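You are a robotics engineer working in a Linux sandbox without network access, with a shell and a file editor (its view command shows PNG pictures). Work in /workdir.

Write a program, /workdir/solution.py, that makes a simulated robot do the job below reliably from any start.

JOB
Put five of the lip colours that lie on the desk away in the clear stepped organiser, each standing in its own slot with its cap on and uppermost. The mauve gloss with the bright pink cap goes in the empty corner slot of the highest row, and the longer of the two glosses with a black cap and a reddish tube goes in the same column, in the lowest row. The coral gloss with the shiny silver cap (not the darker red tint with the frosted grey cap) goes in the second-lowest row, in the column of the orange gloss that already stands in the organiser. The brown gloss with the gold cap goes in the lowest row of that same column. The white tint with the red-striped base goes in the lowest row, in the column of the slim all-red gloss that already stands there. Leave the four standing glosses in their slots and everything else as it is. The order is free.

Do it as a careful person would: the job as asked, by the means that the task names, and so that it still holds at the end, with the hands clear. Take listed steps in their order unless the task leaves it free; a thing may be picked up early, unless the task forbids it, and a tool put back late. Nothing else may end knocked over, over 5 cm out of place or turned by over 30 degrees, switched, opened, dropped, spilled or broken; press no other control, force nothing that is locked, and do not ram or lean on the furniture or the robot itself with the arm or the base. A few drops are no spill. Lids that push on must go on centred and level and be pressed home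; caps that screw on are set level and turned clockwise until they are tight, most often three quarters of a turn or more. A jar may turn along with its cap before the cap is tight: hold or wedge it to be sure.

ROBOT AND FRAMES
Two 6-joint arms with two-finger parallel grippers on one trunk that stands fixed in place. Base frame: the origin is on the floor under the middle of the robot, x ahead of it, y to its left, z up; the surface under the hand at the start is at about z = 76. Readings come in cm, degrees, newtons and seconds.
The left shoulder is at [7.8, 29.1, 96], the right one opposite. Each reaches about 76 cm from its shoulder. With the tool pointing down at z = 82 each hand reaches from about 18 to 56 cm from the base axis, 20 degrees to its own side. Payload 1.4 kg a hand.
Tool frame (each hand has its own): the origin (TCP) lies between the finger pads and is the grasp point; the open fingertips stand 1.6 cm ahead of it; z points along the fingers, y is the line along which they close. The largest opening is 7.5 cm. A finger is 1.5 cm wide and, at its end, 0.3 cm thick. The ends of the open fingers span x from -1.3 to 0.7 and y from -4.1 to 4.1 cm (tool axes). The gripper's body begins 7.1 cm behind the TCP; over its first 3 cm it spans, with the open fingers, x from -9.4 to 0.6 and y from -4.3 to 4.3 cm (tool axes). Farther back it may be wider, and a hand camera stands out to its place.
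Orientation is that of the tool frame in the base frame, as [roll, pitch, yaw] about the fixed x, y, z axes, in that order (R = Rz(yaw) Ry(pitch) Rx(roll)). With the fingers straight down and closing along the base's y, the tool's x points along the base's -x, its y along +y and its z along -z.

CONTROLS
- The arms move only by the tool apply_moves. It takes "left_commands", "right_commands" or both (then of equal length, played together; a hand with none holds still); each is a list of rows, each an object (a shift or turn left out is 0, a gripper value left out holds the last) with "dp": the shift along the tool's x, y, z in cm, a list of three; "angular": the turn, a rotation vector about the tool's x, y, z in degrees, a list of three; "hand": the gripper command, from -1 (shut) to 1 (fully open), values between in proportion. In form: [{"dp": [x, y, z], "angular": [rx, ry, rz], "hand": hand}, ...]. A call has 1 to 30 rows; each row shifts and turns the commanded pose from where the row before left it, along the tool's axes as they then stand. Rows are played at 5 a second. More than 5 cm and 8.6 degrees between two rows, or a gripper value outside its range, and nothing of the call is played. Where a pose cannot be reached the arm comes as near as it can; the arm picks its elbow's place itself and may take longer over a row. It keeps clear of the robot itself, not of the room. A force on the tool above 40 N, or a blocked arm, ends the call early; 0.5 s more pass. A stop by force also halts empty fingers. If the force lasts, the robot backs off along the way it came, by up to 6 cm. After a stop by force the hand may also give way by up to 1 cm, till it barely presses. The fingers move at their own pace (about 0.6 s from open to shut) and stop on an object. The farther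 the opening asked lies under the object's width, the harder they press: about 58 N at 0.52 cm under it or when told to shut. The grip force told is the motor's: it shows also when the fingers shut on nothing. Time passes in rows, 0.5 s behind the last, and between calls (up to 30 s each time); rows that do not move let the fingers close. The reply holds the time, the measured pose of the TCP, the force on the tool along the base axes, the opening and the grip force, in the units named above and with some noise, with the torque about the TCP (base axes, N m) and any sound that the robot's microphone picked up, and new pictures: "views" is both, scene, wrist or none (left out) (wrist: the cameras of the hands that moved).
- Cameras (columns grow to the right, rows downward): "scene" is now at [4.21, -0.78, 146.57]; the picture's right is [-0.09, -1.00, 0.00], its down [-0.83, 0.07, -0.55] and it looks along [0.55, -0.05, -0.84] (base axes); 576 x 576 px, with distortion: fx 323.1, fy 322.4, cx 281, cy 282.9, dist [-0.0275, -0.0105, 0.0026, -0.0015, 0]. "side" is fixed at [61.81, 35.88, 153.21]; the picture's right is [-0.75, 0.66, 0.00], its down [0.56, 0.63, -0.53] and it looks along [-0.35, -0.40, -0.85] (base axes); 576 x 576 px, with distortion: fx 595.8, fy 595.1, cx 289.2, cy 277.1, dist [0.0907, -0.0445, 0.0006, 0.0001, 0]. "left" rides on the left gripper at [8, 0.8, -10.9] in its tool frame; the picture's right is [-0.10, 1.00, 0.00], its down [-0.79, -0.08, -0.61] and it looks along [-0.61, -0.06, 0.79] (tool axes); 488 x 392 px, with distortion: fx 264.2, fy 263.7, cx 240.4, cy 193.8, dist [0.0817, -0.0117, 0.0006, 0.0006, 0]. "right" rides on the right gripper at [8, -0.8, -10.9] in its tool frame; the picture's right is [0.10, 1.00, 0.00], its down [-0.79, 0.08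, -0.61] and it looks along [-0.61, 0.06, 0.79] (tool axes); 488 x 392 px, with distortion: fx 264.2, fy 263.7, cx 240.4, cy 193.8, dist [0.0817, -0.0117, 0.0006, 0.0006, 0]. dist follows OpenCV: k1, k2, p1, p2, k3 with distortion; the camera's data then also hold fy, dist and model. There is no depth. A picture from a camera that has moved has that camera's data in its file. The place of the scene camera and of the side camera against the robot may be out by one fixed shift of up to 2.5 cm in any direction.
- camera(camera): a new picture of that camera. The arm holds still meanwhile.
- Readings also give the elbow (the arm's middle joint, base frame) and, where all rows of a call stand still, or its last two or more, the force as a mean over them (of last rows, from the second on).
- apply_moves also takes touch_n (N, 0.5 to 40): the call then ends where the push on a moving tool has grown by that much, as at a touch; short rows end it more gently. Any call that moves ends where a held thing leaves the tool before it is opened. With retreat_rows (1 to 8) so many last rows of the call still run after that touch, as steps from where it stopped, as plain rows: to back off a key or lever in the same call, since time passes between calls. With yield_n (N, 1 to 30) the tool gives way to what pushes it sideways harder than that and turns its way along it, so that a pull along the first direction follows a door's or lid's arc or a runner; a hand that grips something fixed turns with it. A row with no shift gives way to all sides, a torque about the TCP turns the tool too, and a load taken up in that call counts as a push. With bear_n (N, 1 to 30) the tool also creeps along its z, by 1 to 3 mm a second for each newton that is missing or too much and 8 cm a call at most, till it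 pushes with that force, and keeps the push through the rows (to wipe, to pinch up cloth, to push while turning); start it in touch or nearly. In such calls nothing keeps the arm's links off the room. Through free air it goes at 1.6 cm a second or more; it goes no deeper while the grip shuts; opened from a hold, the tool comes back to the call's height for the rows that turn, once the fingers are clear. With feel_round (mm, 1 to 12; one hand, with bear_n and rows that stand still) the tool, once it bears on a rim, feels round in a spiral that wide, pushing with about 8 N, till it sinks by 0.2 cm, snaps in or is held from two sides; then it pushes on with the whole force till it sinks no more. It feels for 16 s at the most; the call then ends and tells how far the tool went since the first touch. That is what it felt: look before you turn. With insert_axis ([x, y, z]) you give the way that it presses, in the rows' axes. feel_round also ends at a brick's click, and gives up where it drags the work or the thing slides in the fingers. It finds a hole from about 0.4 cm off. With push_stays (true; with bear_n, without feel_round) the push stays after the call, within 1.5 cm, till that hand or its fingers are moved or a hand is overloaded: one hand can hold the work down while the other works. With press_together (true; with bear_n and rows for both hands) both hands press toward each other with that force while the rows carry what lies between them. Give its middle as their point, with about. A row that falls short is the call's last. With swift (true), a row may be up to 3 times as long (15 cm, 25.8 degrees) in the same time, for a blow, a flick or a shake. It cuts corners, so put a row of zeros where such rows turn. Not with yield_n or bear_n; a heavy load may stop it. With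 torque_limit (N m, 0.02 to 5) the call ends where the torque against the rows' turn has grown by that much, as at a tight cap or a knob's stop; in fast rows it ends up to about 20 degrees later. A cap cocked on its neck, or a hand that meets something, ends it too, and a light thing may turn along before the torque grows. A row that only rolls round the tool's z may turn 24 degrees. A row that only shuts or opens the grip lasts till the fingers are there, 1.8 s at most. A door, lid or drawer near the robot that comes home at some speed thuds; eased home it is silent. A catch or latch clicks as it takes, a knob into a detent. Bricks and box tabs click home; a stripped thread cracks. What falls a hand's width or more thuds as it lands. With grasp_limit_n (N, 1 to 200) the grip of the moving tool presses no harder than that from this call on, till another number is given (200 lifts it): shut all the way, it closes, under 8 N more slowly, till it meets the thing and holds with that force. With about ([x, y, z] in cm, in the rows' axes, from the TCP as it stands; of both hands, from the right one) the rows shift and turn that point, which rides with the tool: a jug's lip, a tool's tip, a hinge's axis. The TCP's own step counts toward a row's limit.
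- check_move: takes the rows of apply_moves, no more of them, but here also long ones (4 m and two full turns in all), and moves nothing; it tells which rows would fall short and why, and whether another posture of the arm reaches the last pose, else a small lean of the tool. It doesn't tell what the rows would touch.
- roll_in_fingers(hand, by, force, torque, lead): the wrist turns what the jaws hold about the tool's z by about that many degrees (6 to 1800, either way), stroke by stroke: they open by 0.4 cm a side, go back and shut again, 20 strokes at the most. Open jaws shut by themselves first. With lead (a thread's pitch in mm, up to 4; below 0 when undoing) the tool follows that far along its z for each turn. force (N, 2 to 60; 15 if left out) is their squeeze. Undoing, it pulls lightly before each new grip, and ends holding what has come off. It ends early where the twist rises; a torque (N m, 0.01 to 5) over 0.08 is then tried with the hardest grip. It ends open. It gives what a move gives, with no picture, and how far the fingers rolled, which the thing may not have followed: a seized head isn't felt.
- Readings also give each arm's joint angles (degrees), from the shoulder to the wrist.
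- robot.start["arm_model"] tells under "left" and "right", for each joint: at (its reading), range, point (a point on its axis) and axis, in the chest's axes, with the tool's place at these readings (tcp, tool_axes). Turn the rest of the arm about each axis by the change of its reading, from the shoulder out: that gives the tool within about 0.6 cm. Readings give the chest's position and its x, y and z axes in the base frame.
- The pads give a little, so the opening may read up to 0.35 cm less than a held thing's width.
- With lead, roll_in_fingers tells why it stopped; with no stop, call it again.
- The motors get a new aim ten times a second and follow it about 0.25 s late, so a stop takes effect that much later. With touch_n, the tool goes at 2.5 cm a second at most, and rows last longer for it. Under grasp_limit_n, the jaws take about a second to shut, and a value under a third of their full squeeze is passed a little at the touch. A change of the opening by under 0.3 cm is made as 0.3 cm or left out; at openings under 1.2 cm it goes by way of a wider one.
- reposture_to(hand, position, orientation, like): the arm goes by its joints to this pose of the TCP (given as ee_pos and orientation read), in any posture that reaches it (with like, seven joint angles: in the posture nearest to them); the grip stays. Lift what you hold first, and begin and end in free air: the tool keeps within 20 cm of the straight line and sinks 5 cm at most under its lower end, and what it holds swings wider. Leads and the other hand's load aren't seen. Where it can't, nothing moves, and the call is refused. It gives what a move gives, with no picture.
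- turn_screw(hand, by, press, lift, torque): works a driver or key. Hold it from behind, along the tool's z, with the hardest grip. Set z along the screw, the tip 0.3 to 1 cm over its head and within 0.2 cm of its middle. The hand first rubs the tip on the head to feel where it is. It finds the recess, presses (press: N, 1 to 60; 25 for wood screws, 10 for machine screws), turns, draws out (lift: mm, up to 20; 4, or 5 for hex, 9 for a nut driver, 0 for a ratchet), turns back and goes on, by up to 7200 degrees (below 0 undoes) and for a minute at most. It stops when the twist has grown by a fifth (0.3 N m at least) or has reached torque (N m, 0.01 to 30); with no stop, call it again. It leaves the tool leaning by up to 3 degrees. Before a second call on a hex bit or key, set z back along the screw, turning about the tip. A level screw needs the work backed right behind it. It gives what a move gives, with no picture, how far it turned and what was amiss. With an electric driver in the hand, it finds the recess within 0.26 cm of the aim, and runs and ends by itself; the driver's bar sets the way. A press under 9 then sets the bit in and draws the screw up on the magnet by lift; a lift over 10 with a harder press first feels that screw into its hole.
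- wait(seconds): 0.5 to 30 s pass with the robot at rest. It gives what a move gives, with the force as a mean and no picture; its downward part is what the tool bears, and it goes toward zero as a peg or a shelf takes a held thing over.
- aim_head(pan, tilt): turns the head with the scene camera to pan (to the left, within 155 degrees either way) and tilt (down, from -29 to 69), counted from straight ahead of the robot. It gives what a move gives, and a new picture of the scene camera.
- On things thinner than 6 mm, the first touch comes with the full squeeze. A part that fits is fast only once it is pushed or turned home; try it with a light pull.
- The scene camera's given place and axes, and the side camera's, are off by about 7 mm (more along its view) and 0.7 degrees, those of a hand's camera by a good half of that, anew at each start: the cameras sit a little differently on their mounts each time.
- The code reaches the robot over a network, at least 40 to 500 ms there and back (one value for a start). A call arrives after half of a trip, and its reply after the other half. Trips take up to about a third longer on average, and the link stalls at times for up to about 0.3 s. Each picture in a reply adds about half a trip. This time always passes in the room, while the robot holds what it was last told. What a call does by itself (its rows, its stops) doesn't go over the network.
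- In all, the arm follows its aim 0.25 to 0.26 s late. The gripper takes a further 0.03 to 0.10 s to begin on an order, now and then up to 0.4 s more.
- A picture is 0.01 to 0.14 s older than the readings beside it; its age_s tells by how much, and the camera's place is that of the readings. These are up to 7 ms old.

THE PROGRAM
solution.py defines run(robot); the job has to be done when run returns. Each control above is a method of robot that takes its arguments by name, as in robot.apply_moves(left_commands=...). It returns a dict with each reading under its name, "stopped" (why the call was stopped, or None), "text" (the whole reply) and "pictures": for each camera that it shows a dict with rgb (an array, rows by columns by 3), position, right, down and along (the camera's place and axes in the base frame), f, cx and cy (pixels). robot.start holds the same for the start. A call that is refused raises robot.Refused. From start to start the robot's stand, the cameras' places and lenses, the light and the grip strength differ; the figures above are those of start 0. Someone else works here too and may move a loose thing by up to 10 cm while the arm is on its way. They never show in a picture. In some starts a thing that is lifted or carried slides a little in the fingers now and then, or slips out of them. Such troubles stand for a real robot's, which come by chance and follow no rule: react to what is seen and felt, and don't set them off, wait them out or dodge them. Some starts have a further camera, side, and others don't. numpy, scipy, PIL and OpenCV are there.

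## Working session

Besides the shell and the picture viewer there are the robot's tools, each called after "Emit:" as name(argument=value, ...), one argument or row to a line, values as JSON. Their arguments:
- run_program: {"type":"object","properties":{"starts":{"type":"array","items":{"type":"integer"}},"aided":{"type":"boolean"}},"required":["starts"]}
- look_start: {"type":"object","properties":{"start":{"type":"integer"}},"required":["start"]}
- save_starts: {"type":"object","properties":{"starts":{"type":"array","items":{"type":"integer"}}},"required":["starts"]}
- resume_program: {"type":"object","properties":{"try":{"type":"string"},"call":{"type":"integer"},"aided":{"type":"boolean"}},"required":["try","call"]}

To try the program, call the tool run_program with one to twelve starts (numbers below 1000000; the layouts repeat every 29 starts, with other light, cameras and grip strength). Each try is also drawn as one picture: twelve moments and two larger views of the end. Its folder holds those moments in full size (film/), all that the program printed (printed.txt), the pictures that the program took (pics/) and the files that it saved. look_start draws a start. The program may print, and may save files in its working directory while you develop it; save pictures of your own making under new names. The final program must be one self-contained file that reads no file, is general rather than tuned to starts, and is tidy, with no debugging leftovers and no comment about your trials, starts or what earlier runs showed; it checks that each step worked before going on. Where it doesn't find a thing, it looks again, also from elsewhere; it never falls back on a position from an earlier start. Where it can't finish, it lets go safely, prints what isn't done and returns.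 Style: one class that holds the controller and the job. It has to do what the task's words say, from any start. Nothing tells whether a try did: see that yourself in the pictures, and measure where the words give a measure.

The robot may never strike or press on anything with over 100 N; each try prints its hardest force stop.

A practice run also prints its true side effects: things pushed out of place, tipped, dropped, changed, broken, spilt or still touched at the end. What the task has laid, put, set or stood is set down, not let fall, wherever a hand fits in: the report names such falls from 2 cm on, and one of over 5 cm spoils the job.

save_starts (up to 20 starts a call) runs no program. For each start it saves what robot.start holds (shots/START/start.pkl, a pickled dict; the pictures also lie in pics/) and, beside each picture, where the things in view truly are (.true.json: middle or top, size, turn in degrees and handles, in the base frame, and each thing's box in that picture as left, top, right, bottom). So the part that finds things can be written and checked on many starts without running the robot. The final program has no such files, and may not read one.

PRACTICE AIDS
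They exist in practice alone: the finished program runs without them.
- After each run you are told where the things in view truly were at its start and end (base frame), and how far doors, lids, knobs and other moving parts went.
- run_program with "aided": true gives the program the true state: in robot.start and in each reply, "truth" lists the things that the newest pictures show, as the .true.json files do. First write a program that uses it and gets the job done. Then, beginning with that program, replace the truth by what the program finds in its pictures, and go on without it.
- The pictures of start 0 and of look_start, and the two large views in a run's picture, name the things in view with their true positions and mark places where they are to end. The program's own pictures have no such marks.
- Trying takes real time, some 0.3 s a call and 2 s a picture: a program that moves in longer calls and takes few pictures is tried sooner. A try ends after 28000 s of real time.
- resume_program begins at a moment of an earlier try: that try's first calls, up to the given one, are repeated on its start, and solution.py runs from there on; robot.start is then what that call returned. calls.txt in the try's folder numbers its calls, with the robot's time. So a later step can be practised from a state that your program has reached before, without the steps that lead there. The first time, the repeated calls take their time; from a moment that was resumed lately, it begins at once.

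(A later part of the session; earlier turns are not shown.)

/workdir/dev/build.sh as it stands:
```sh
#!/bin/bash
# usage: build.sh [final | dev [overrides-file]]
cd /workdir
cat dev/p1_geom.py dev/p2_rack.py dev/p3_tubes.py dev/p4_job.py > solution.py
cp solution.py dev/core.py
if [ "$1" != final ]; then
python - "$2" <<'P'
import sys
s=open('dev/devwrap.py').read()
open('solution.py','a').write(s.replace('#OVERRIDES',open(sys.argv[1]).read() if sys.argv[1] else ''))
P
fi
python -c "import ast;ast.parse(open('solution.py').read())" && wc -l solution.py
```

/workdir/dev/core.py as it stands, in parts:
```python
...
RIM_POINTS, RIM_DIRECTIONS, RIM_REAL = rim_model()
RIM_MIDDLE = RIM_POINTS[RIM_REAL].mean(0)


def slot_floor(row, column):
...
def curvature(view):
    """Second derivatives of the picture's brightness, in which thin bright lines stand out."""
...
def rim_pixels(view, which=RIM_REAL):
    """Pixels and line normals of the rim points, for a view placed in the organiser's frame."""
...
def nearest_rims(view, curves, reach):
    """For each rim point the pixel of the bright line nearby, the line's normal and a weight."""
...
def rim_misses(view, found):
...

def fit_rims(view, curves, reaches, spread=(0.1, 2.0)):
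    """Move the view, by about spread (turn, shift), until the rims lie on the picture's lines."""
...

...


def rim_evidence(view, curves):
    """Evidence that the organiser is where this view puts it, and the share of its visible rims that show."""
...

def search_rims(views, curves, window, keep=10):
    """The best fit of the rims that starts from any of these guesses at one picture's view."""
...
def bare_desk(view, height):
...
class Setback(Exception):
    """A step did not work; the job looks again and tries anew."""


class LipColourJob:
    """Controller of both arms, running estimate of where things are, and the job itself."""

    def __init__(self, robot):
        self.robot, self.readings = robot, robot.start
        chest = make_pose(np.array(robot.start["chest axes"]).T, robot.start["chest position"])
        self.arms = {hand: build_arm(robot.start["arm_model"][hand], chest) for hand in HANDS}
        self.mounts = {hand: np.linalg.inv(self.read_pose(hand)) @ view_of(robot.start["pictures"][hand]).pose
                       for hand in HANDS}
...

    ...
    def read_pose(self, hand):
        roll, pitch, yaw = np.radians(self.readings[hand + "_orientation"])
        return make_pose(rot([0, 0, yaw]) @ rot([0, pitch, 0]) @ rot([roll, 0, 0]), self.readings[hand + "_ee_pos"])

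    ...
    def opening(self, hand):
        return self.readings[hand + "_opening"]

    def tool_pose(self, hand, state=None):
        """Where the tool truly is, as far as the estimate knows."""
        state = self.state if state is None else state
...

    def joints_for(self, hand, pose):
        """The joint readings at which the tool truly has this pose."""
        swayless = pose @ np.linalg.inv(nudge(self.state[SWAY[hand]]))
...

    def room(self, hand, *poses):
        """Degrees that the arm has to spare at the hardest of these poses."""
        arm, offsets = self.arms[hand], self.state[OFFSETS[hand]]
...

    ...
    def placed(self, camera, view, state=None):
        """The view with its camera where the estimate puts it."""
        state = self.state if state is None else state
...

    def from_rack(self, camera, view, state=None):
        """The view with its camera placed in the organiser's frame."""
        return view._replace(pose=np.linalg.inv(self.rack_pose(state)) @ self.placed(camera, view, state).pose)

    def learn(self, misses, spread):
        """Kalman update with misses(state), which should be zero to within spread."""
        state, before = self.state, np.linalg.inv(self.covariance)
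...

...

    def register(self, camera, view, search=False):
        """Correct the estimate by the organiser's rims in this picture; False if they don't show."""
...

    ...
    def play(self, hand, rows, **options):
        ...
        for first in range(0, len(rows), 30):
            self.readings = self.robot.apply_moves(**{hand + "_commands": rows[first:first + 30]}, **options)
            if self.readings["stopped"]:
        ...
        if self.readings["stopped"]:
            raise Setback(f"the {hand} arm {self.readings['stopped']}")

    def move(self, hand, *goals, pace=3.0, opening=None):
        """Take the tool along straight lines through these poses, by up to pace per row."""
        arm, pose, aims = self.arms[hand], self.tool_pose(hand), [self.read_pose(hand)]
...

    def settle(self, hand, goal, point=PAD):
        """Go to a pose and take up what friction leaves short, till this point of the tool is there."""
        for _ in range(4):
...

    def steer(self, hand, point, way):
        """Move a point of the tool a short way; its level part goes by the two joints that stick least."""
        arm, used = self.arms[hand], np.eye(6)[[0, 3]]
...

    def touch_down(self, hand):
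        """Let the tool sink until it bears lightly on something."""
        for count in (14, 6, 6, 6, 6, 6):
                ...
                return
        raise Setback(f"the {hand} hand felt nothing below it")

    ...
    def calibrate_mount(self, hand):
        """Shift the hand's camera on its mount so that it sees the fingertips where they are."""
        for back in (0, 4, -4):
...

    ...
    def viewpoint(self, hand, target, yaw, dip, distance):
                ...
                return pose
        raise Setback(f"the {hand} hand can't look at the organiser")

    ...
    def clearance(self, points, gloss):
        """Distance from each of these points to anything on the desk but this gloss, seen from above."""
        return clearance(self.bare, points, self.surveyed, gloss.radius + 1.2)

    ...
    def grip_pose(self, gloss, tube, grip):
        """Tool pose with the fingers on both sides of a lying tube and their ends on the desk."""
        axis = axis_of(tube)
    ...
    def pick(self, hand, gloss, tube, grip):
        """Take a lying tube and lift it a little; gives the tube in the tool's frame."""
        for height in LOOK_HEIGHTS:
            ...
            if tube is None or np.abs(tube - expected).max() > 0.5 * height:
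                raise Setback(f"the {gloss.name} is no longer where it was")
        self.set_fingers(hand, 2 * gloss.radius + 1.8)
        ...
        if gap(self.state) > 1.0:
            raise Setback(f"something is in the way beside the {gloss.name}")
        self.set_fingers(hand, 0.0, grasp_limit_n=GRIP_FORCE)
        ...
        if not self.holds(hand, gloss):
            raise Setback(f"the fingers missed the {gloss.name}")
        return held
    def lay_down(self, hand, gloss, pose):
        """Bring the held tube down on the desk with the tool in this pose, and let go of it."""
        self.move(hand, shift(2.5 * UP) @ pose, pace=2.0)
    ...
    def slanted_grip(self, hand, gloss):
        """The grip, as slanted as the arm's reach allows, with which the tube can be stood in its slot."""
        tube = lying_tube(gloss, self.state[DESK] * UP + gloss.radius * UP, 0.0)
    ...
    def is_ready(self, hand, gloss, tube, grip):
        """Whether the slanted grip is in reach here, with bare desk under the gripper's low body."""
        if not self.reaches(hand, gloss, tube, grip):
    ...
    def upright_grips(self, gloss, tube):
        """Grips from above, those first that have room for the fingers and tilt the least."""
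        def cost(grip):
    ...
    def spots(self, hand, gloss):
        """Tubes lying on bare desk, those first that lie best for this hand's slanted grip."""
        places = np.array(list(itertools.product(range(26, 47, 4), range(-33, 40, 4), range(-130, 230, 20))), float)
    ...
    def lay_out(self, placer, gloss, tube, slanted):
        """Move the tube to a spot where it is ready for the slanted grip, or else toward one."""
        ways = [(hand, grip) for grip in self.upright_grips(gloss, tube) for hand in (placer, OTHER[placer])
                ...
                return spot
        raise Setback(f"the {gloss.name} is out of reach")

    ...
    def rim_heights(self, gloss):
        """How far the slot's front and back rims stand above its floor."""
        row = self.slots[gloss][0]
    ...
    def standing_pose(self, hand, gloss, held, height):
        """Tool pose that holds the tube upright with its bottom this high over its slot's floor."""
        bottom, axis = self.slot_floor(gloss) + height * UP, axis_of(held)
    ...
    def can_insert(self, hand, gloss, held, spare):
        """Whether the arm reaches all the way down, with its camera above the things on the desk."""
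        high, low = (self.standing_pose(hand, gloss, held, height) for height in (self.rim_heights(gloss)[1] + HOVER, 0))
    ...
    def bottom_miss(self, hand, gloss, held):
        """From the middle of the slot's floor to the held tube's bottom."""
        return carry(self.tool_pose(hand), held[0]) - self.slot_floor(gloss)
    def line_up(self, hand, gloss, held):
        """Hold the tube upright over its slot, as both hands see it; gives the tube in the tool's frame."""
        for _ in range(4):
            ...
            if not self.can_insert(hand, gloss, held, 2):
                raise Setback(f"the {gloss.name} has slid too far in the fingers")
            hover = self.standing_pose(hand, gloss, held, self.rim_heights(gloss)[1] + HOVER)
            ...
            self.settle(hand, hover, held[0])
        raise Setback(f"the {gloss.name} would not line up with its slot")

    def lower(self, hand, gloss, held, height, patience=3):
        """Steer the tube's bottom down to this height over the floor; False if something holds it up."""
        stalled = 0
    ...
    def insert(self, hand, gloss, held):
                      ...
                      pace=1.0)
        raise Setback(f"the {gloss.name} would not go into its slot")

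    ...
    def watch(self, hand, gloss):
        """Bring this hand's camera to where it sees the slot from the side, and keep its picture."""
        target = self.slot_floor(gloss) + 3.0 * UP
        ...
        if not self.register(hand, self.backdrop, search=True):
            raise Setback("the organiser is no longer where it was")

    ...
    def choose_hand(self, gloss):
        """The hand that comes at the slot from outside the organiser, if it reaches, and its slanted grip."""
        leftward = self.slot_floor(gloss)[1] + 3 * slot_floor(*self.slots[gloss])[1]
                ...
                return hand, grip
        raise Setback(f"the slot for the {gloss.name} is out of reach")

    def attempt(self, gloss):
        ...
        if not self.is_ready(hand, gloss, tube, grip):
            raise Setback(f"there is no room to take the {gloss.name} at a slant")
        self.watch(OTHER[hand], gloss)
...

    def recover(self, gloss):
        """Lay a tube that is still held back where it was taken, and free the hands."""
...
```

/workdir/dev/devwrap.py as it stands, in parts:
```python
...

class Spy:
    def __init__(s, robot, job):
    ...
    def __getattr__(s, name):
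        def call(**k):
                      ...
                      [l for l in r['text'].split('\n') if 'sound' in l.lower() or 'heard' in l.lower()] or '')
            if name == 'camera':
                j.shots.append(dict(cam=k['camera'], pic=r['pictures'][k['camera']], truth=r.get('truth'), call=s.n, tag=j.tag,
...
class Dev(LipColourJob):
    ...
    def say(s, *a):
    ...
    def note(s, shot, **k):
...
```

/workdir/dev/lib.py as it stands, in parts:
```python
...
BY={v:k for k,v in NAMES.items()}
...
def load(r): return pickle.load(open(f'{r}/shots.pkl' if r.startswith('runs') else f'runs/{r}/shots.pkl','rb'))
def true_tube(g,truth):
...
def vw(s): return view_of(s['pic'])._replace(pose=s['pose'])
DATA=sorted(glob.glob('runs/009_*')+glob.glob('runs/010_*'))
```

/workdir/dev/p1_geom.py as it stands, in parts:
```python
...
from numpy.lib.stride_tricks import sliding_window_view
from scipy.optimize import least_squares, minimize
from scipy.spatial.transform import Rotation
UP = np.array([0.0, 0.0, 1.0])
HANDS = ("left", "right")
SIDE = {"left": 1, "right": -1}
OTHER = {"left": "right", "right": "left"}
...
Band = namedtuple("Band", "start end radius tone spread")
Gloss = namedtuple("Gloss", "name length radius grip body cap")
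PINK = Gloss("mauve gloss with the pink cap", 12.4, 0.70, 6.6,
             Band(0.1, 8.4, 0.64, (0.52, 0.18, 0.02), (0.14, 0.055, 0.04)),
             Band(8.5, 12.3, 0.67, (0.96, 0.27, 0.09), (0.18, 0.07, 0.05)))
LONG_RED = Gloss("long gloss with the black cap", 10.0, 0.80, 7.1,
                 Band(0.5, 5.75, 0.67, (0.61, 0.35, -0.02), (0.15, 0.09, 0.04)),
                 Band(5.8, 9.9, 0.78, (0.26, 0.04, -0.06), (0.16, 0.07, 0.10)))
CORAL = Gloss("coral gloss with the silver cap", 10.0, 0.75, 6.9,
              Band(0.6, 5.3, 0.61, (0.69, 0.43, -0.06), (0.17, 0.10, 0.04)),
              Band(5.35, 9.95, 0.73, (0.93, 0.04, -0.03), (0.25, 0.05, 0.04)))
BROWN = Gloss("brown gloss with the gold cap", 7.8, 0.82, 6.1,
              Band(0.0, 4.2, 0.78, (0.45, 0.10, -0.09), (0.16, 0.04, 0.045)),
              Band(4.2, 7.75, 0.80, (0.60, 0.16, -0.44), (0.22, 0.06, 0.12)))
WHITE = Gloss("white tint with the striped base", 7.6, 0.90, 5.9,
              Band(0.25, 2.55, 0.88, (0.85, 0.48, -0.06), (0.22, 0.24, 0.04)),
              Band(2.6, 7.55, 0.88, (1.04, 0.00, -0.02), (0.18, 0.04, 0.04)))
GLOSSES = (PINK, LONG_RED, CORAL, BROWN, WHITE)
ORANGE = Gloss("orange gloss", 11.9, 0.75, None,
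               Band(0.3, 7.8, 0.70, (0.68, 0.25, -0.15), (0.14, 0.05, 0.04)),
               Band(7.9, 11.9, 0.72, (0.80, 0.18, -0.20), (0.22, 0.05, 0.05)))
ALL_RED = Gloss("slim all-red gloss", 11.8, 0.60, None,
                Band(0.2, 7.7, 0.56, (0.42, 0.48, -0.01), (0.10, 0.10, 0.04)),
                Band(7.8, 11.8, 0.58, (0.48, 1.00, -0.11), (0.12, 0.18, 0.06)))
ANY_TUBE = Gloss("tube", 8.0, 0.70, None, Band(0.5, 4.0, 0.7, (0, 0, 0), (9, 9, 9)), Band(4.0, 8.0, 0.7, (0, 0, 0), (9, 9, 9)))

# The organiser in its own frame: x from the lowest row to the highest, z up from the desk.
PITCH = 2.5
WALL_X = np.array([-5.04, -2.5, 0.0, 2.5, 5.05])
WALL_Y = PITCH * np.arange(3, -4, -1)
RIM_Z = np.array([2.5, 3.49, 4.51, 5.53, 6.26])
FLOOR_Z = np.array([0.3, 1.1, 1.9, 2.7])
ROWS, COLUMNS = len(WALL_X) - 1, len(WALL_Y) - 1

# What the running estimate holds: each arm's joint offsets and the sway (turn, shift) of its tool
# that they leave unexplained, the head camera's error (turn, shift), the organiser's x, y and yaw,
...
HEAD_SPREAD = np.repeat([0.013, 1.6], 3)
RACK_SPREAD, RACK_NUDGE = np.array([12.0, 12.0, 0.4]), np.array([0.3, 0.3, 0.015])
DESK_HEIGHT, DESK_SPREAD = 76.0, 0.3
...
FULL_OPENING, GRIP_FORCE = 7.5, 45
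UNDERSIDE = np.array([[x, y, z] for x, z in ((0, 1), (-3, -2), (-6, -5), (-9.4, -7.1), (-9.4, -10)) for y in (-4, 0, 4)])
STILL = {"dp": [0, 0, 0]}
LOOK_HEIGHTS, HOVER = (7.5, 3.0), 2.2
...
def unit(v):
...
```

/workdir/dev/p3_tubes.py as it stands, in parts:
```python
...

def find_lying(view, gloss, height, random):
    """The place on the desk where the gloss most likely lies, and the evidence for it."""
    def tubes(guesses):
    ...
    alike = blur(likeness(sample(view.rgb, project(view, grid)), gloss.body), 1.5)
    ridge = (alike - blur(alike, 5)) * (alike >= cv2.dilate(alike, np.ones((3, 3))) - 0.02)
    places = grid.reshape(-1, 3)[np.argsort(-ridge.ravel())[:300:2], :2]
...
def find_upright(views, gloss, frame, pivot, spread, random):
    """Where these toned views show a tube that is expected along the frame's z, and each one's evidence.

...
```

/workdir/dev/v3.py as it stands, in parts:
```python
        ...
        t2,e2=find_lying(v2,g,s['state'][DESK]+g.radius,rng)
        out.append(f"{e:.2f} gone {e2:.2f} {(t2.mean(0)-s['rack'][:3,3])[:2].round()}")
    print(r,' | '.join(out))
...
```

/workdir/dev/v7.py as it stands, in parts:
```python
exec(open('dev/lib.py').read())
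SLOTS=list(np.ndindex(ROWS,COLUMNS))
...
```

```bash
cd /workdir && python - <<'E'
s=open('/workdir/dev/p3_tubes.py').read()
s=s.replace('''def find_lying(view, gloss, height, random):
    """The place on the desk where the gloss most likely lies, and the evidence for it."""''','''def find_lying(view, gloss, height, allowed, random):
    """Where the gloss most likely lies, among the points that allowed(points) admits, and the evidence."""''')
s=s.replace("np.ones((3, 3))) - 0.02)","None) - 0.02) * allowed(grid)")
open('/workdir/dev/p3_tubes.py','w').write(s)
E
cat > dev/v8.py <<'E'
exec(open('dev/lib.py').read())
SLOTS=list(np.ndindex(ROWS,COLUMNS)); rng=np.random.default_rng(0)
TG={PINK: (3, 0), LONG_RED: (0, 0), CORAL: (1, 5), BROWN: (0, 5), WHITE: (0, 3)}
def rv(s): v=vw(s); return v._replace(pose=np.linalg.inv(s['rack'])@v.pose)
if sys.argv[1]=='0':
  for r in DATA:
    S=load(r)['shots']; out=[]
    for i,s in enumerate(S):
        if i and S[i-1].get('kind')=='held' and not s.get('kind'):
            g=BY[s['tag']]; b=[b for b in S[:i] if b['cam']==s['cam'] and not b.get('kind')][-1]
            e=standing_evidence([toned(rv(s))],g,SLOTS); k=SLOTS.index(TG[g]); e0=standing_evidence([toned(rv(b))],g,[TG[g]])[0]
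            out.append(f"{g.name[:5]} {e[k]:.2f} other {np.delete(e,k).max():.2f} before {e0:.2f}")
    print(r,' | '.join(out))
    s=[s for s in S if s.get('kind')=='survey'][0]; out=[]
    ok=lambda P:(abs(carry(np.linalg.inv(s['rack']),P)[...,:2]-[9,0])>[15,10]).any(-1)
    for g in GLOSSES:
        v=vw(s); t,e=find_lying(v,g,s['state'][DESK]+g.radius,ok,rng)
        px=project(v,t).round().astype(int); m=cv2.line(np.zeros(v.rgb.shape[:2],np.uint8),px[0].tolist(),px[1].tolist(),1,17)
        v2=v._replace(rgb=cv2.inpaint(v.rgb.astype(np.uint8),m,3,0).astype(np.float32))
        t2,e2=find_lying(v2,g,s['state'][DESK]+g.radius,ok,rng)
        out.append(f"{e:.2f} gone {e2:.2f} {(t2.mean(0)-s['rack'][:3,3])[:2].round()}")
    print('    survey',' | '.join(out))
    E={}
    for s in S:
        if s.get('kind')=='down':
            g=BY[s['tag']]; t,e=find_lying(vw(s),g,s['state'][DESK]+g.radius,lambda P:np.linalg.norm(P-s['expected'].mean(0),axis=-1)<8,rng); tt=true_tube(g,s['truth'])
            if tt is not None: E.setdefault(g.name[:5],[]).append((e,abs(np.degrees(np.cross(axis_of(tt),axis_of(t))[2]))))
    print('    down',{k:(np.min(v,0)[0].round(2).item(),np.max(v,0)[1].round().item()) for k,v in E.items()})
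else:
  out=[]
  for n in range(32):
    st=pickle.load(open(f'shots/{n}/start.pkl','rb')); v=view_of(st['pictures']['scene']); T=json.load(open(f'shots/{n}/pics/000_scene.true.json')); T=T if isinstance(T,list) else T['things']
    o=[]
    for g in GLOSSES:
        t,e=find_lying(v,g,76+g.radius,lambda P:1,rng); tt=true_tube(g,T)
        o.append(f"{e*100:.0f}"+('?' if tt is None else '' if abs(t-tt).max()<4.5 else 'X'))
    out.append(f"{n}: "+' '.join(o))
  print(' | '.join(out))
E
python dev/v8.py 0 & python dev/v8.py 1 > /tmp/o2; wait; cat /tmp/o2
```

```text
runs/009_start0 mauve 0.54 other 0.28 before 0.00 | long  0.54 other 0.25 before 0.07 | coral 0.46 other 0.25 before 0.10 | brown 0.52 other 0.13 before 0.06 | white 0.45 other 0.36 before 0.20
    survey 0.56 gone 0.22 [ 20. -58.] | 0.52 gone 0.32 [-4. 16.] | 0.50 gone 0.31 [-27.  -1.] | 0.59 gone 0.20 [ 21. -55.] | 0.48 gone 0.26 [-5.  3.]
    down {'mauve': (0.6, 2.0), 'long ': (0.59, 1.0), 'coral': (0.64, 1.0), 'brown': (0.66, 3.0), 'white': (0.47, 6.0)}
runs/009_start3 mauve 0.53 other 0.28 before 0.00 | long  0.26 other 0.22 before 0.09 | coral 0.45 other 0.25 before 0.09 | brown 0.49 other 0.11 before 0.04 | white 0.44 other 0.36 before 0.19
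    survey 0.53 gone 0.15 [-9.  3.] | 0.47 gone 0.30 [-3. 16.] | 0.44 gone 0.24 [-5.  5.] | 0.53 gone 0.21 [-50.  30.] | 0.43 gone 0.27 [-4.  3.]
    down {'mauve': (0.62, 1.0), 'long ': (0.59, 2.0), 'coral': (0.64, 2.0), 'brown': (0.6, 4.0), 'white': (0.48, 5.0)}
runs/010_start1 mauve 0.48 other 0.27 before 0.00 | long  0.55 other 0.26 before 0.07 | coral 0.46 other 0.25 before 0.09 | brown 0.50 other 0.11 before 0.05 | white 0.10 other 0.45 before 0.09
    survey 0.55 gone 0.14 [-8.  3.] | 0.52 gone 0.32 [-2. 16.] | 0.50 gone 0.30 [-26.  -1.] | 0.58 gone 0.14 [  5. -46.] | 0.47 gone 0.23 [-24. -10.]
    down {'mauve': (0.63, 1.0), 'long ': (0.57, 1.0), 'coral': (0.59, 2.0), 'brown': (0.57, 5.0), 'white': (0.51, 6.0)}
runs/010_start2 mauve 0.55 other 0.27 before 0.00 | long  0.56 other 0.25 before 0.07 | coral 0.45 other 0.25 before 0.08 | brown 0.50 other 0.11 before 0.05 | white 0.48 other 0.42 before 0.19
    survey 0.57 gone 0.18 [ 15. -60.] | 0.52 gone 0.32 [-6. 16.] | 0.48 gone 0.26 [-8.  5.] | 0.59 gone 0.14 [  8. -47.] | 0.48 gone 0.26 [-7.  3.]
    down {'mauve': (0.6, 1.0), 'long ': (0.58, 3.0), 'coral': (0.64, 1.0), 'brown': (0.59, 2.0), 'white': (0.52, 1.0)}
runs/010_start4 mauve 0.50 other 0.27 before 0.00 | long  0.51 other 0.25 before 0.06 | coral 0.46 other 0.25 before 0.07 | brown 0.49 other 0.11 before 0.05 | white 0.43 other 0.36 before 0.19
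    survey 0.57 gone 0.14 [ 16. -56.] | 0.52 gone 0.32 [-4. 16.] | 0.50 gone 0.29 [-27.  -1.] | 0.59 gone 0.25 [-52.  49.] | 0.49 gone 0.24 [-6.  5.]
    down {'mauve': (0.63, 1.0), 'long ': (0.59, 2.0), 'coral': (0.62, 3.0), 'brown': (0.59, 4.0), 'white': (0.52, 1.0)}
runs/010_start7 mauve 0.54 other 0.30 before 0.00 | long  0.56 other 0.26 before 0.07 | coral 0.46 other 0.25 before 0.08 | brown 0.50 other 0.12 before 0.04 | white 0.49 other 0.44 before 0.17
    survey 0.51 gone 0.17 [ 17. -62.] | 0.46 gone 0.29 [-4. 16.] | 0.40 gone 0.22 [-6.  4.] | 0.49 gone 0.12 [  6. -52.] | 0.43 gone 0.22 [-6.  5.]
    down {'mauve': (0.61, 2.0), 'long ': (0.58, 3.0), 'coral': (0.66, 2.0), 'brown': (0.63, 4.0), 'white': (0.54, 4.0)}
0: 58 53 51 56 50 | 1: 38 51 48 57 47 | 2: 53 53 41 31X 51 | 3: 32 48 40 36 42 | 4: 55 52 50 54 49 | 5: 49 45 46 51 47 | 6: 27X 34 46 47 45 | 7: 46 40 42 53 44 | 8: 52 50 42 25X 45 | 9: 58 52 53 58 48 | 10: 53 46 45 52 47 | 11: 45 32 47 47 48 | 12: 54 52 49 14X 48 | 13: 39 54 47 56 49 | 14: 53 50 44 59 48 | 15: 53 50 51 57 49 | 16: 38 48 48 58 45 | 17: 58 50 26X 40 48 | 18: 49 49 45 55 45 | 19: 44 52 47 56 47 | 20: 50 43 44 56 45 | 21: 46 51 51 58 49 | 22: 32 48 52 45 47 | 23: 55 54 40 52 44 | 24: 33X 48 50 58 47 | 25: 56 50 48 59 48 | 26: 55 50 46 60 44 | 27: 50 48 27X 25 46 | 28: 52 51 50 56 45 | 29: 56 52 50 61 50 | 30: 59 48 36 54 47 | 31: 44 40 25X 41 45
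```

```bash
cd /workdir && cp -r dev /tmp/dev_bak_ctx3 && python - <<'E'
s=open('/workdir/dev/p2_rack.py').read()
a=s.index('def search_rims')
s=s[:a]+'''def search_rims(views, curves, window, spread, merit):
    """The fit of the rims with the most merit that starts from any of these guesses at one picture's view."""
    across, skew = (curves[..., 0] - curves[..., 2]) / 2, curves[..., 1]
    size = np.hypot(across, skew) + 1e-6
    strength = np.clip((curves[..., 0] + curves[..., 2]) / 2 + size, 0, 1) * np.minimum(size, 0.5)
    lines = blur(np.dstack([across, skew]) * (strength / size)[..., None], 1.2)
    lines = np.pad(lines, ((window,) * 2, (window,) * 2, (0, 0)))
    windows = sliding_window_view(lines, (2 * window + 1,) * 2, (0, 1))[..., ::2, ::2]
    guesses = []
    for view in views:
        pixels, normals = rim_pixels(view)
        seen = in_picture(view, pixels)
        (u, v), (nx, ny) = np.round(pixels[seen]).astype(int).T, normals[seen].T
        weights = np.c_[nx * nx - ny * ny, 2 * nx * ny].astype(np.float32)
        match = np.tensordot(weights, windows[v, u], 2)
        offset = 2 * np.array(np.unravel_index(match.argmax(), match.shape))[::-1] - window
        guesses.append((match.max(), project(view, RIM_MIDDLE), offset, view))
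    guesses.sort(key=lambda guess: -guess[0])
    fits, tried = [fit_rims(views[0], curves, (7, 5, 4, 3, 2), spread)], []
    for _, middle, offset, view in guesses:
        if len(tried) < 8 and all(np.linalg.norm(middle + offset - other) > 4 for other in tried):
            tried.append(middle + offset)
            turn = np.cross(rays(view, view.centre + offset), rays(view, view.centre))
            aimed = view._replace(pose=turn_about(turn, view.pose[:3, 3]) @ view.pose)
            fits.append(fit_rims(aimed, curves, (5, 4, 3, 2, 2), spread))
    best = max(fits, key=merit)
    for _ in range(4):
        steps = [(PITCH * i, PITCH * j, i) for i in (-1, 0, 1) for j in (-1, 0, 1) if i or j]
        fits = [fit_rims(best._replace(pose=shift(step) @ best.pose), curves, (3, 2, 2), spread) for step in steps]
        rival = max(fits, key=merit)
        if merit(rival) <= merit(best):
            break
        best = rival
    return best
'''
s=s.replace("def fit_rims(view, curves, reaches, spread=(0.1, 2.0)):","def fit_rims(view, curves, reaches, spread):")
s=s.replace('''RIM_MIDDLE = RIM_POINTS[RIM_REAL].mean(0)
''','''RIM_MIDDLE = RIM_POINTS[RIM_REAL].mean(0)
LOOSE_FIT, CLOSE_FIT = (0.1, 2.0), (0.02, 0.4)
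''')
open('/workdir/dev/p2_rack.py','w').write(s)

s=open('/workdir/dev/p1_geom.py').read()
s=s.replace("from scipy.optimize import least_squares, minimize","from scipy.optimize import least_squares")
s=s.replace('''ANY_TUBE = Gloss("tube", 8.0, 0.70, None, Band(0.5, 4.0, 0.7, (0, 0, 0), (9, 9, 9)), Band(4.0, 8.0, 0.7, (0, 0, 0), (9, 9, 9)))
''','''ANY_TUBE = Gloss("tube of any colour", 8.0, 0.70, None,
                 Band(0.5, 4.0, 0.70, (0, 0, 0), (9, 9, 9)),
                 Band(4.0, 8.0, 0.70, (0, 0, 0), (9, 9, 9)))
''')
s=s.replace('''ROWS, COLUMNS = len(WALL_X) - 1, len(WALL_Y) - 1
''','''ROWS, COLUMNS = len(WALL_X) - 1, len(WALL_Y) - 1
SLOTS = list(np.ndindex(ROWS, COLUMNS))
''')
s=s.replace("RACK_SPREAD, RACK_NUDGE = np.array([12.0, 12.0, 0.4]), np.array([0.3, 0.3, 0.015])","RACK_SPREAD, RACK_NUDGE = np.array([2.0, 1.6, 0.03]), np.array([0.3, 0.3, 0.015])")
s=s.replace('''UNDERSIDE = np.array([[x, y, z] for x, z in ((0, 1), (-3, -2), (-6, -5), (-9.4, -7.1), (-9.4, -10)) for y in (-4, 0, 4)])
''','''UNDERSIDE = np.array([[x, y, z] for y in (-4, 0, 4)
                      for x, z in ((0, 1), (-3, -2), (-6, -5), (-9.4, -7.1), (-9.4, -10))])
# How far a held tube may be from where it is expected: its tilts, and its shifts across, between
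# and along the fingers' pads.
SLIP_SPREAD = np.array([0.02, 0.15, 0.25, 0.25, 0.8])
''')
open('/workdir/dev/p1_geom.py','w').write(s)
E
cat > dev/p4_job.py <<'E'


# ---------------------------------------------------------------- the job

class Setback(Exception):
    """A step did not work; the job looks again and tries anew."""


class LipColourJob:
    """Controller of both arms, running estimate of where things are, and the job itself."""

    def __init__(self, robot):
        self.robot, self.readings = robot, robot.start
        chest = make_pose(np.array(robot.start["chest axes"]).T, robot.start["chest position"])
        self.arms = {hand: build_arm(robot.start["arm_model"][hand], chest) for hand in HANDS}
        self.mounts = {hand: np.linalg.inv(self.read_pose(hand)) @ view_of(robot.start["pictures"][hand]).pose
                       for hand in HANDS}
        self.random = np.random.default_rng(0)
        self.state = self.covariance = None
        self.reset_estimate()
        self.located = False
        self.slots, self.landmarks, self.taken_from = {}, {}, {}
        self.bare = self.surveyed = self.backdrop = None

    # ------------------------------------------------------------ where things are

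    def reset_estimate(self):
        """Know only that the joints' offsets largely cancel at the fingertips, midway in each arm's range."""
        spread = np.r_[OFFSET_SPREAD, OFFSET_SPREAD, SWAY_SPREAD, SWAY_SPREAD, HEAD_SPREAD, RACK_SPREAD, DESK_SPREAD]
        self.state, self.covariance = np.zeros(len(spread)), np.diag(spread ** 2)
        self.state[DESK] = DESK_HEIGHT
        for hand, arm in self.arms.items():
            pose = make_pose(tool_axes(0, np.pi / 2), [35, SIDE[hand] * 15, DESK_HEIGHT + 5])
            joints = inverse(arm, pose)
            self.learn(lambda state: (forward(arm, joints + state[OFFSETS[hand]]) - pose)[:3, 3], 0.6)

    def read_pose(self, hand):
        roll, pitch, yaw = np.radians(self.readings[hand + "_orientation"])
        return make_pose(rot([0, 0, yaw]) @ rot([0, pitch, 0]) @ rot([roll, 0, 0]), self.readings[hand + "_ee_pos"])

    def joints(self, hand):
        return inverse(self.arms[hand], self.read_pose(hand))

    def opening(self, hand):
        return self.readings[hand + "_opening"]

    def tool_pose(self, hand, state=None):
        """Where the tool truly is, as far as the estimate knows."""
        state = self.state if state is None else state
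        return forward(self.arms[hand], self.joints(hand) + state[OFFSETS[hand]]) @ nudge(state[SWAY[hand]])

    def joints_for(self, hand, pose):
        """The joint readings at which the tool truly has this pose."""
        swayless = pose @ np.linalg.inv(nudge(self.state[SWAY[hand]]))
        return inverse(self.arms[hand], swayless) - self.state[OFFSETS[hand]]

    def room(self, hand, *poses):
        """Degrees that the arm has to spare at the hardest of these poses."""
        arm, offsets = self.arms[hand], self.state[OFFSETS[hand]]
        return min(room_left(arm, joints + part) for joints in (self.joints_for(hand, pose) for pose in poses)
                   for part in (0, offsets))

    def rack_pose(self, state=None):
        state = self.state if state is None else state
        x, y, yaw = state[RACK]
        return make_pose(rot(yaw * UP), [x, y, state[DESK]])

    def placed(self, camera, view, state=None):
        """The view with its camera where the estimate puts it."""
        state = self.state if state is None else state
        if camera in HANDS:
            return view._replace(pose=self.tool_pose(camera, state) @ self.mounts[camera])
        return view._replace(pose=shift(state[HEAD][3:]) @ view.pose @ make_pose(rot(state[HEAD][:3]), 0))

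    def from_rack(self, camera, view, state=None):
        """The view with its camera placed in the organiser's frame."""
        return view._replace(pose=np.linalg.inv(self.rack_pose(state)) @ self.placed(camera, view, state).pose)

    def learn(self, misses, spread):
        """Kalman update with misses(state), which should be zero to within spread."""
        state, before = self.state, np.linalg.inv(self.covariance)
        for count in range(4):
            miss, slope = jacobian(lambda x: misses(x) / spread, state, 1e-5)
            weight = 1 / (1 + miss ** 2) if count and len(miss) > 6 else np.ones(len(miss))
            after = np.linalg.inv(before + slope.T @ (slope * weight[:, None]))
            state = state - after @ (slope.T @ (weight * miss) + before @ (state - self.state))
        self.state, self.covariance = state, (after + after.T) / 2

    def loosen(self, hand, keep):
        """Let what is known of the tool's sway fade."""
        part = SWAY[hand]
        self.state[part] *= keep
        self.covariance[part] *= keep
        self.covariance[:, part] *= keep
        self.covariance[part, part] += np.diag((1 - keep ** 2) * SWAY_SPREAD ** 2)

    def expect_nudge(self):
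        self.covariance[RACK, RACK] += np.diag(RACK_NUDGE ** 2)

    def picture(self, camera):
        """A new picture; a hand's is taken once its arm has come to rest."""
        for _ in range(5 if camera in HANDS else 0):
            before = self.joints(camera)
            self.readings = self.robot.wait(seconds=0.5)
            if np.abs(self.joints(camera) - before).max() < 0.003:
                break
        return view_of(self.robot.camera(camera=camera)["pictures"][camera])

    def register(self, camera, view, first=False):
        """Correct the estimate by the organiser's rims in this picture; False if they aren't where expected.

        In a camera's first picture they may be anywhere.
        """
        curves, tone, guess = curvature(view), toned(view), self.from_rack(camera, view)

        def strays(fit):
            return not first and np.linalg.norm(carry(guess.pose @ np.linalg.inv(fit.pose), RIM_MIDDLE) - RIM_MIDDLE) > 1.4

        def merit(fit):
            standing = sum(standing_evidence([tone._replace(pose=fit.pose)], gloss, [slot])[0]
                           for gloss, slot in self.landmarks.items())
            return rim_evidence(fit, curves)[0] + 0.4 * standing - 0.05 * strays(fit)

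        states = self.random.multivariate_normal(self.state, 1.5 * self.covariance, 600 if first else 150,
                                                 check_valid="ignore")
        best = search_rims([guess] + [self.from_rack(camera, view, state) for state in states], curves, 20,
                           LOOSE_FIT if first else CLOSE_FIT, merit)
        evidence, share = rim_evidence(best, curves)
        if share < 0.5 or evidence < (0.2 if first else 0.1) or strays(best):
            return False
        found = nearest_rims(best, curves, 2)
        if camera in HANDS:
            self.loosen(camera, 0.96)
        self.learn(lambda state: rim_misses(self.from_rack(camera, view, state), found) * np.sqrt(found[2]), 1.5)
        return True

    def see_organiser(self, hand):
        """A picture of this hand's in which the organiser shows where it is expected."""
        for _ in range(2):
            view = self.picture(hand)
            if self.register(hand, view):
                return view
        self.located = False
        raise Setback("the organiser is no longer where it was")

    # ------------------------------------------------------------ moving

    def play(self, hand, rows, **options):
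        before = self.joints(hand)
        for first in range(0, len(rows), 30):
            try:
                self.readings = self.robot.apply_moves(**{hand + "_commands": rows[first:first + 30]}, **options)
            except self.robot.Refused as refusal:
                raise Setback(f"a move of the {hand} arm was refused ({refusal})") from refusal
            if self.readings["stopped"]:
                break
        self.loosen(hand, np.exp(-np.linalg.norm(self.joints(hand) - before) / 1.5))
        if self.readings["stopped"]:
            raise Setback(f"the {hand} arm {self.readings['stopped']}")

    def move(self, hand, *goals, pace=3.0, opening=None):
        """Take the tool along straight lines through these poses, by up to pace per row."""
        arm, pose, aims = self.arms[hand], self.tool_pose(hand), [self.read_pose(hand)]
        for goal in goals:
            step = np.linalg.inv(pose) @ goal
            count = int(max(np.linalg.norm(step[:3, 3]), np.degrees(np.linalg.norm(rotvec(step))) / 2) / pace) + 1
            for share in np.arange(1, count + 1) / count:
                joints = self.joints_for(hand, between(pose, goal, share))
                aims.append(forward(arm, np.clip(joints, *(arm.limits + [0.03, -0.03]).T)))
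            pose = goal
        rows = [row for start, end in zip(aims, aims[1:]) for row in rows_between(start, end)]
        if opening is not None:
            rows[0]["hand"] = 2 * opening / FULL_OPENING - 1
        self.play(hand, rows + [STILL])

    def lift(self, hand, height, pace=1.0):
        self.move(hand, shift(height * UP) @ self.tool_pose(hand), pace=pace)

    def settle(self, hand, goal, point=PAD):
        """Go to a pose and take up what friction leaves short, till this point of the tool is there."""
        for _ in range(4):
            self.move(hand, goal, pace=1.5)
            if np.linalg.norm(carry(goal, point) - carry(self.tool_pose(hand), point)) < 0.25:
                break

    def steer(self, hand, point, way):
        """Move a point of the tool a short way; its level part goes by the two joints that stick least."""
        arm, used = self.arms[hand], np.eye(6)[[0, 3]]
        joints = inverse(arm, shift(way[2] * UP) @ self.read_pose(hand))
        _, slope = jacobian(lambda turn: carry(forward(arm, joints + turn @ used), point)[:2], np.zeros(2))
        aim = forward(arm, joints + np.linalg.solve(slope, way[:2]) @ used)
        self.play(hand, rows_between(self.read_pose(hand), aim) + [STILL])

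    def touch_down(self, hand):
        """Let the tool sink until it bears lightly on something."""
        for count in (14, 6, 6, 6, 6, 6):
            pose = self.tool_pose(hand)
            self.play(hand, [STILL] * count, bear_n=2, insert_axis=(-UP @ pose[:3, :3]).tolist())
            if pose[2, 3] - self.tool_pose(hand)[2, 3] < 0.08:
                return
        raise Setback(f"the {hand} hand felt nothing below it")

    def set_fingers(self, hand, opening, **options):
        self.play(hand, [{"hand": 2 * opening / FULL_OPENING - 1}, STILL], **options)

    def overhead(self, x, y, yaw=0.0):
        """Tool pose that points down from well above this place on the desk."""
        return make_pose(tool_axes(yaw, np.pi / 2), [x, y, self.state[DESK] + 22])

    def park_pose(self, hand):
        return self.overhead(22, SIDE[hand] * 40, SIDE[hand] * 0.35)

    def travel(self, hand, goal):
        """Open an empty hand and take it to a pose, well above the things on the desk while it goes far."""
        pose, height = self.tool_pose(hand), self.state[DESK] + 10
        far = np.linalg.norm((goal - pose)[:2, 3]) > 6
        over = [shift((height - end[2, 3]) * UP) @ end for end in (pose, goal) if far and end[2, 3] < height]
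        self.move(hand, *over, goal, opening=FULL_OPENING)

    def park(self, *hands):
        for hand in hands:
            if np.linalg.norm((self.park_pose(hand) - self.tool_pose(hand))[:3, 3]) > 3:
                self.travel(hand, self.park_pose(hand))

    # ------------------------------------------------------------ getting to know the place

    def calibrate_mount(self, hand):
        """Shift the hand's camera on its mount so that it sees the fingertips where they are."""
        for inward in (0, 4, -4):
            self.travel(hand, shift([0, -SIDE[hand] * inward, 0]) @ self.park_pose(hand))
            view, tips = self.picture(hand)._replace(pose=self.mounts[hand]), fingertips(self.opening(hand))[:2]
            seen = np.array([find_fingertip(view, pixel) for pixel in project(view, tips)])
            fit = least_squares(lambda x: (project(view, tips - x) - seen).ravel(), np.zeros(3))
            if np.abs(fit.fun).max() < 1.5 and np.linalg.norm(fit.x) < 2.5:
                self.mounts[hand] = shift(fit.x) @ self.mounts[hand]
                return

    def spot_organiser(self):
        """Find the organiser roughly, turning the head if need be; gives the head's picture."""
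        for pan, tilt in ((0, 55), (12, 50), (-12, 50)):
            view = view_of(self.robot.aim_head(pan=pan, tilt=tilt)["pictures"]["scene"])
            curves = curvature(view)
            poses = [make_pose(rot(yaw * UP), [x, y, self.state[DESK]]) for x, y, yaw in
                     itertools.product(range(38, 85, 7), range(-35, 36, 7), np.radians(range(-30, 31, 3)))]
            best = search_rims([view._replace(pose=np.linalg.inv(pose) @ view.pose) for pose in poses], curves, 14,
                               LOOSE_FIT, lambda fit: rim_evidence(fit, curves))
            if rim_evidence(best, curves)[0] > 0.2:
                found = nearest_rims(best, curves, 2)
                pose = view.pose @ np.linalg.inv(best.pose)
                self.state[RACK] = least_squares(
                    lambda x: found[2] * rim_misses(view._replace(pose=np.linalg.inv(
                        make_pose(rot(x[2] * UP), [x[0], x[1], self.state[DESK]])) @ view.pose), found),
                    [*pose[:2, 3], yaw_of(pose[:, 0])]).x
                return view
        raise Setback("the organiser is not in sight")

    def viewpoint(self, hand, target, yaw, dip, distance):
        """Tool pose from which the camera looks at the target, so many degrees inward and down."""
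        yaw, dip = np.radians([-SIDE[hand] * yaw, dip])
        for farther in range(0, 24, 2):
            eye = target - (distance + farther) * tool_axes(yaw, dip)[:, 2]
            axes = tool_axes(yaw, dip + np.radians(20))
            pose = make_pose(axes, eye - axes @ self.mounts[hand][:3, 3])
            if self.room(hand, pose) > 8:
                return pose
        raise Setback(f"the {hand} hand can't look at the organiser")

    def calibrate_arm(self, hand):
        """Learn the arm's joint offsets from several views of the organiser, which it gives."""
        views = []
        for way in ((25, 40, 32), (50, 30, 28), (10, 28, 24)):
            self.travel(hand, self.viewpoint(hand, carry(self.rack_pose(), RIM_MIDDLE), *way))
            view = self.picture(hand)
            if self.register(hand, view, first=not views):
                views.append(toned(self.from_rack(hand, view)))
        self.park(hand)
        if len(views) < 2:
            raise Setback(f"the {hand} hand can't make out the organiser")
        return views

    def choose_slots(self, views):
        """Work out each gloss's slot from the glosses that stand in the organiser already."""
        landmarks = {}
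        for gloss in (ORANGE, ALL_RED):
            evidence = standing_evidence(views, gloss, SLOTS)
            if evidence.max() < 0.25:
                raise Setback(f"the {gloss.name} is not to be seen in the organiser")
            landmarks[gloss] = SLOTS[evidence.argmax()]
        corners = [(ROWS - 1, 0), (ROWS - 1, COLUMNS - 1)]
        corner = corners[standing_evidence(views, ANY_TUBE, corners).argmin()]
        orange, red = landmarks[ORANGE][1], landmarks[ALL_RED][1]
        if len({corner[1], orange, red}) < 3:
            raise Setback("the organiser's columns are not clear")
        self.landmarks = landmarks
        self.slots = {PINK: corner, LONG_RED: (0, corner[1]), CORAL: (1, orange), BROWN: (0, orange), WHITE: (0, red)}

    def locate_organiser(self):
        """Find the organiser and tie both arms and the head to it."""
        self.park(*HANDS)
        self.reset_estimate()
        head_view = self.spot_organiser()
        views = [view for hand in HANDS for view in self.calibrate_arm(hand)]
        if not self.slots:
            self.choose_slots(views)
        self.register("scene", head_view, first=True)
        self.located = True

    # ------------------------------------------------------------ finding a lying tube

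    def off_organiser(self, points):
        """Whether these points of the desk are clear of the organiser and of what it hides."""
        x, y, _ = np.moveaxis(carry(np.linalg.inv(self.rack_pose()), points), -1, 0)
        return (x < WALL_X[0]) | (np.abs(y) > WALL_Y[0] + 0.2 * (x - WALL_X[0]))

    def spot(self, view, gloss, allowed):
        return find_lying(view, gloss, self.state[DESK] + gloss.radius, allowed, self.random)

    def find(self, gloss):
        """Map the bare desk and find the gloss on it: from the head or, if in doubt, from the hands."""
        self.park(*HANDS)
        view = self.placed("scene", self.picture("scene"))
        self.bare = bare_desk(view, self.state[DESK])
        tube, evidence = self.spot(view, gloss, self.off_organiser)
        if evidence > 0.38:
            return tube
        finds = []
        for hand in HANDS:
            for x, y in ((28, 38), (40, 30), (40, 8), (28, 12)):
                self.travel(hand, self.overhead(x, SIDE[hand] * y))
                finds.append(self.spot(self.placed(hand, self.picture(hand)), gloss, self.off_organiser))
            self.park(hand)
        tube, evidence = max(finds, key=lambda found: found[1])
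        if evidence < 0.4:
            raise Setback(f"the {gloss.name} is nowhere to be seen")
        return tube

    def look_down(self, hand, gloss, tube, within):
        """The lying tube as the hand sees it from close by."""
        found, evidence = self.spot(self.placed(hand, self.picture(hand)), gloss,
                                    lambda points: np.linalg.norm(points - tube.mean(0), axis=-1) < 8)
        if evidence < 0.38 or np.linalg.norm(found - tube, axis=1).max() > within:
            raise Setback(f"the {gloss.name} is no longer where it was")
        return found

    def clearance(self, points, gloss):
        """Distance from each of these points to anything on the desk but this gloss, seen from above."""
        return clearance(self.bare, points, self.surveyed, gloss.radius + 1.2)

    # ------------------------------------------------------------ picking up

    def grip_pose(self, gloss, tube, grip):
        """Tool pose with the fingers on both sides of a lying tube and their ends on the desk."""
        axis = axis_of(tube)
        axes = rot(grip.lean * axis) @ tool_axes(yaw_of(axis) + grip.turn, grip.dip)
        pose = make_pose(axes, tube[0] + grip.along * axis - axes @ PAD)
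        return shift((self.state[DESK] - carry(pose, fingertips(2 * gloss.radius))[:, 2].min()) * UP) @ pose

    def reaches(self, hand, gloss, tube, grip):
        pose = self.grip_pose(gloss, tube, grip)
        return self.room(hand, pose) > 5 and self.room(hand, shift(LOOK_HEIGHTS[0] * UP) @ pose) > 3

    def holds(self, hand, gloss):
        return abs(self.opening(hand) - 2 * gloss.radius) < 0.5

    def pick(self, hand, gloss, tube, grip):
        """Take a lying tube and lift it a little; gives the tube in the tool's frame."""
        def gap(state):
            return carry(self.tool_pose(hand, state), fingertips(self.opening(hand)))[:, 2:].min(0) - state[DESK]

        for height in LOOK_HEIGHTS:
            self.travel(hand, shift(height * UP) @ self.grip_pose(gloss, tube, grip))
            tube = self.look_down(hand, gloss, tube, 0.5 * height)
        self.set_fingers(hand, 2 * gloss.radius + 1.8)
        self.settle(hand, shift(0.8 * UP) @ self.grip_pose(gloss, tube, grip))
        self.touch_down(hand)
        if gap(self.state) > 1.0:
            raise Setback(f"something is in the way beside the {gloss.name}")
        self.set_fingers(hand, 0.0, grasp_limit_n=GRIP_FORCE)
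        held = carry(np.linalg.inv(self.tool_pose(hand)), tube + gap(self.state) * UP) * [1, 0, 1]
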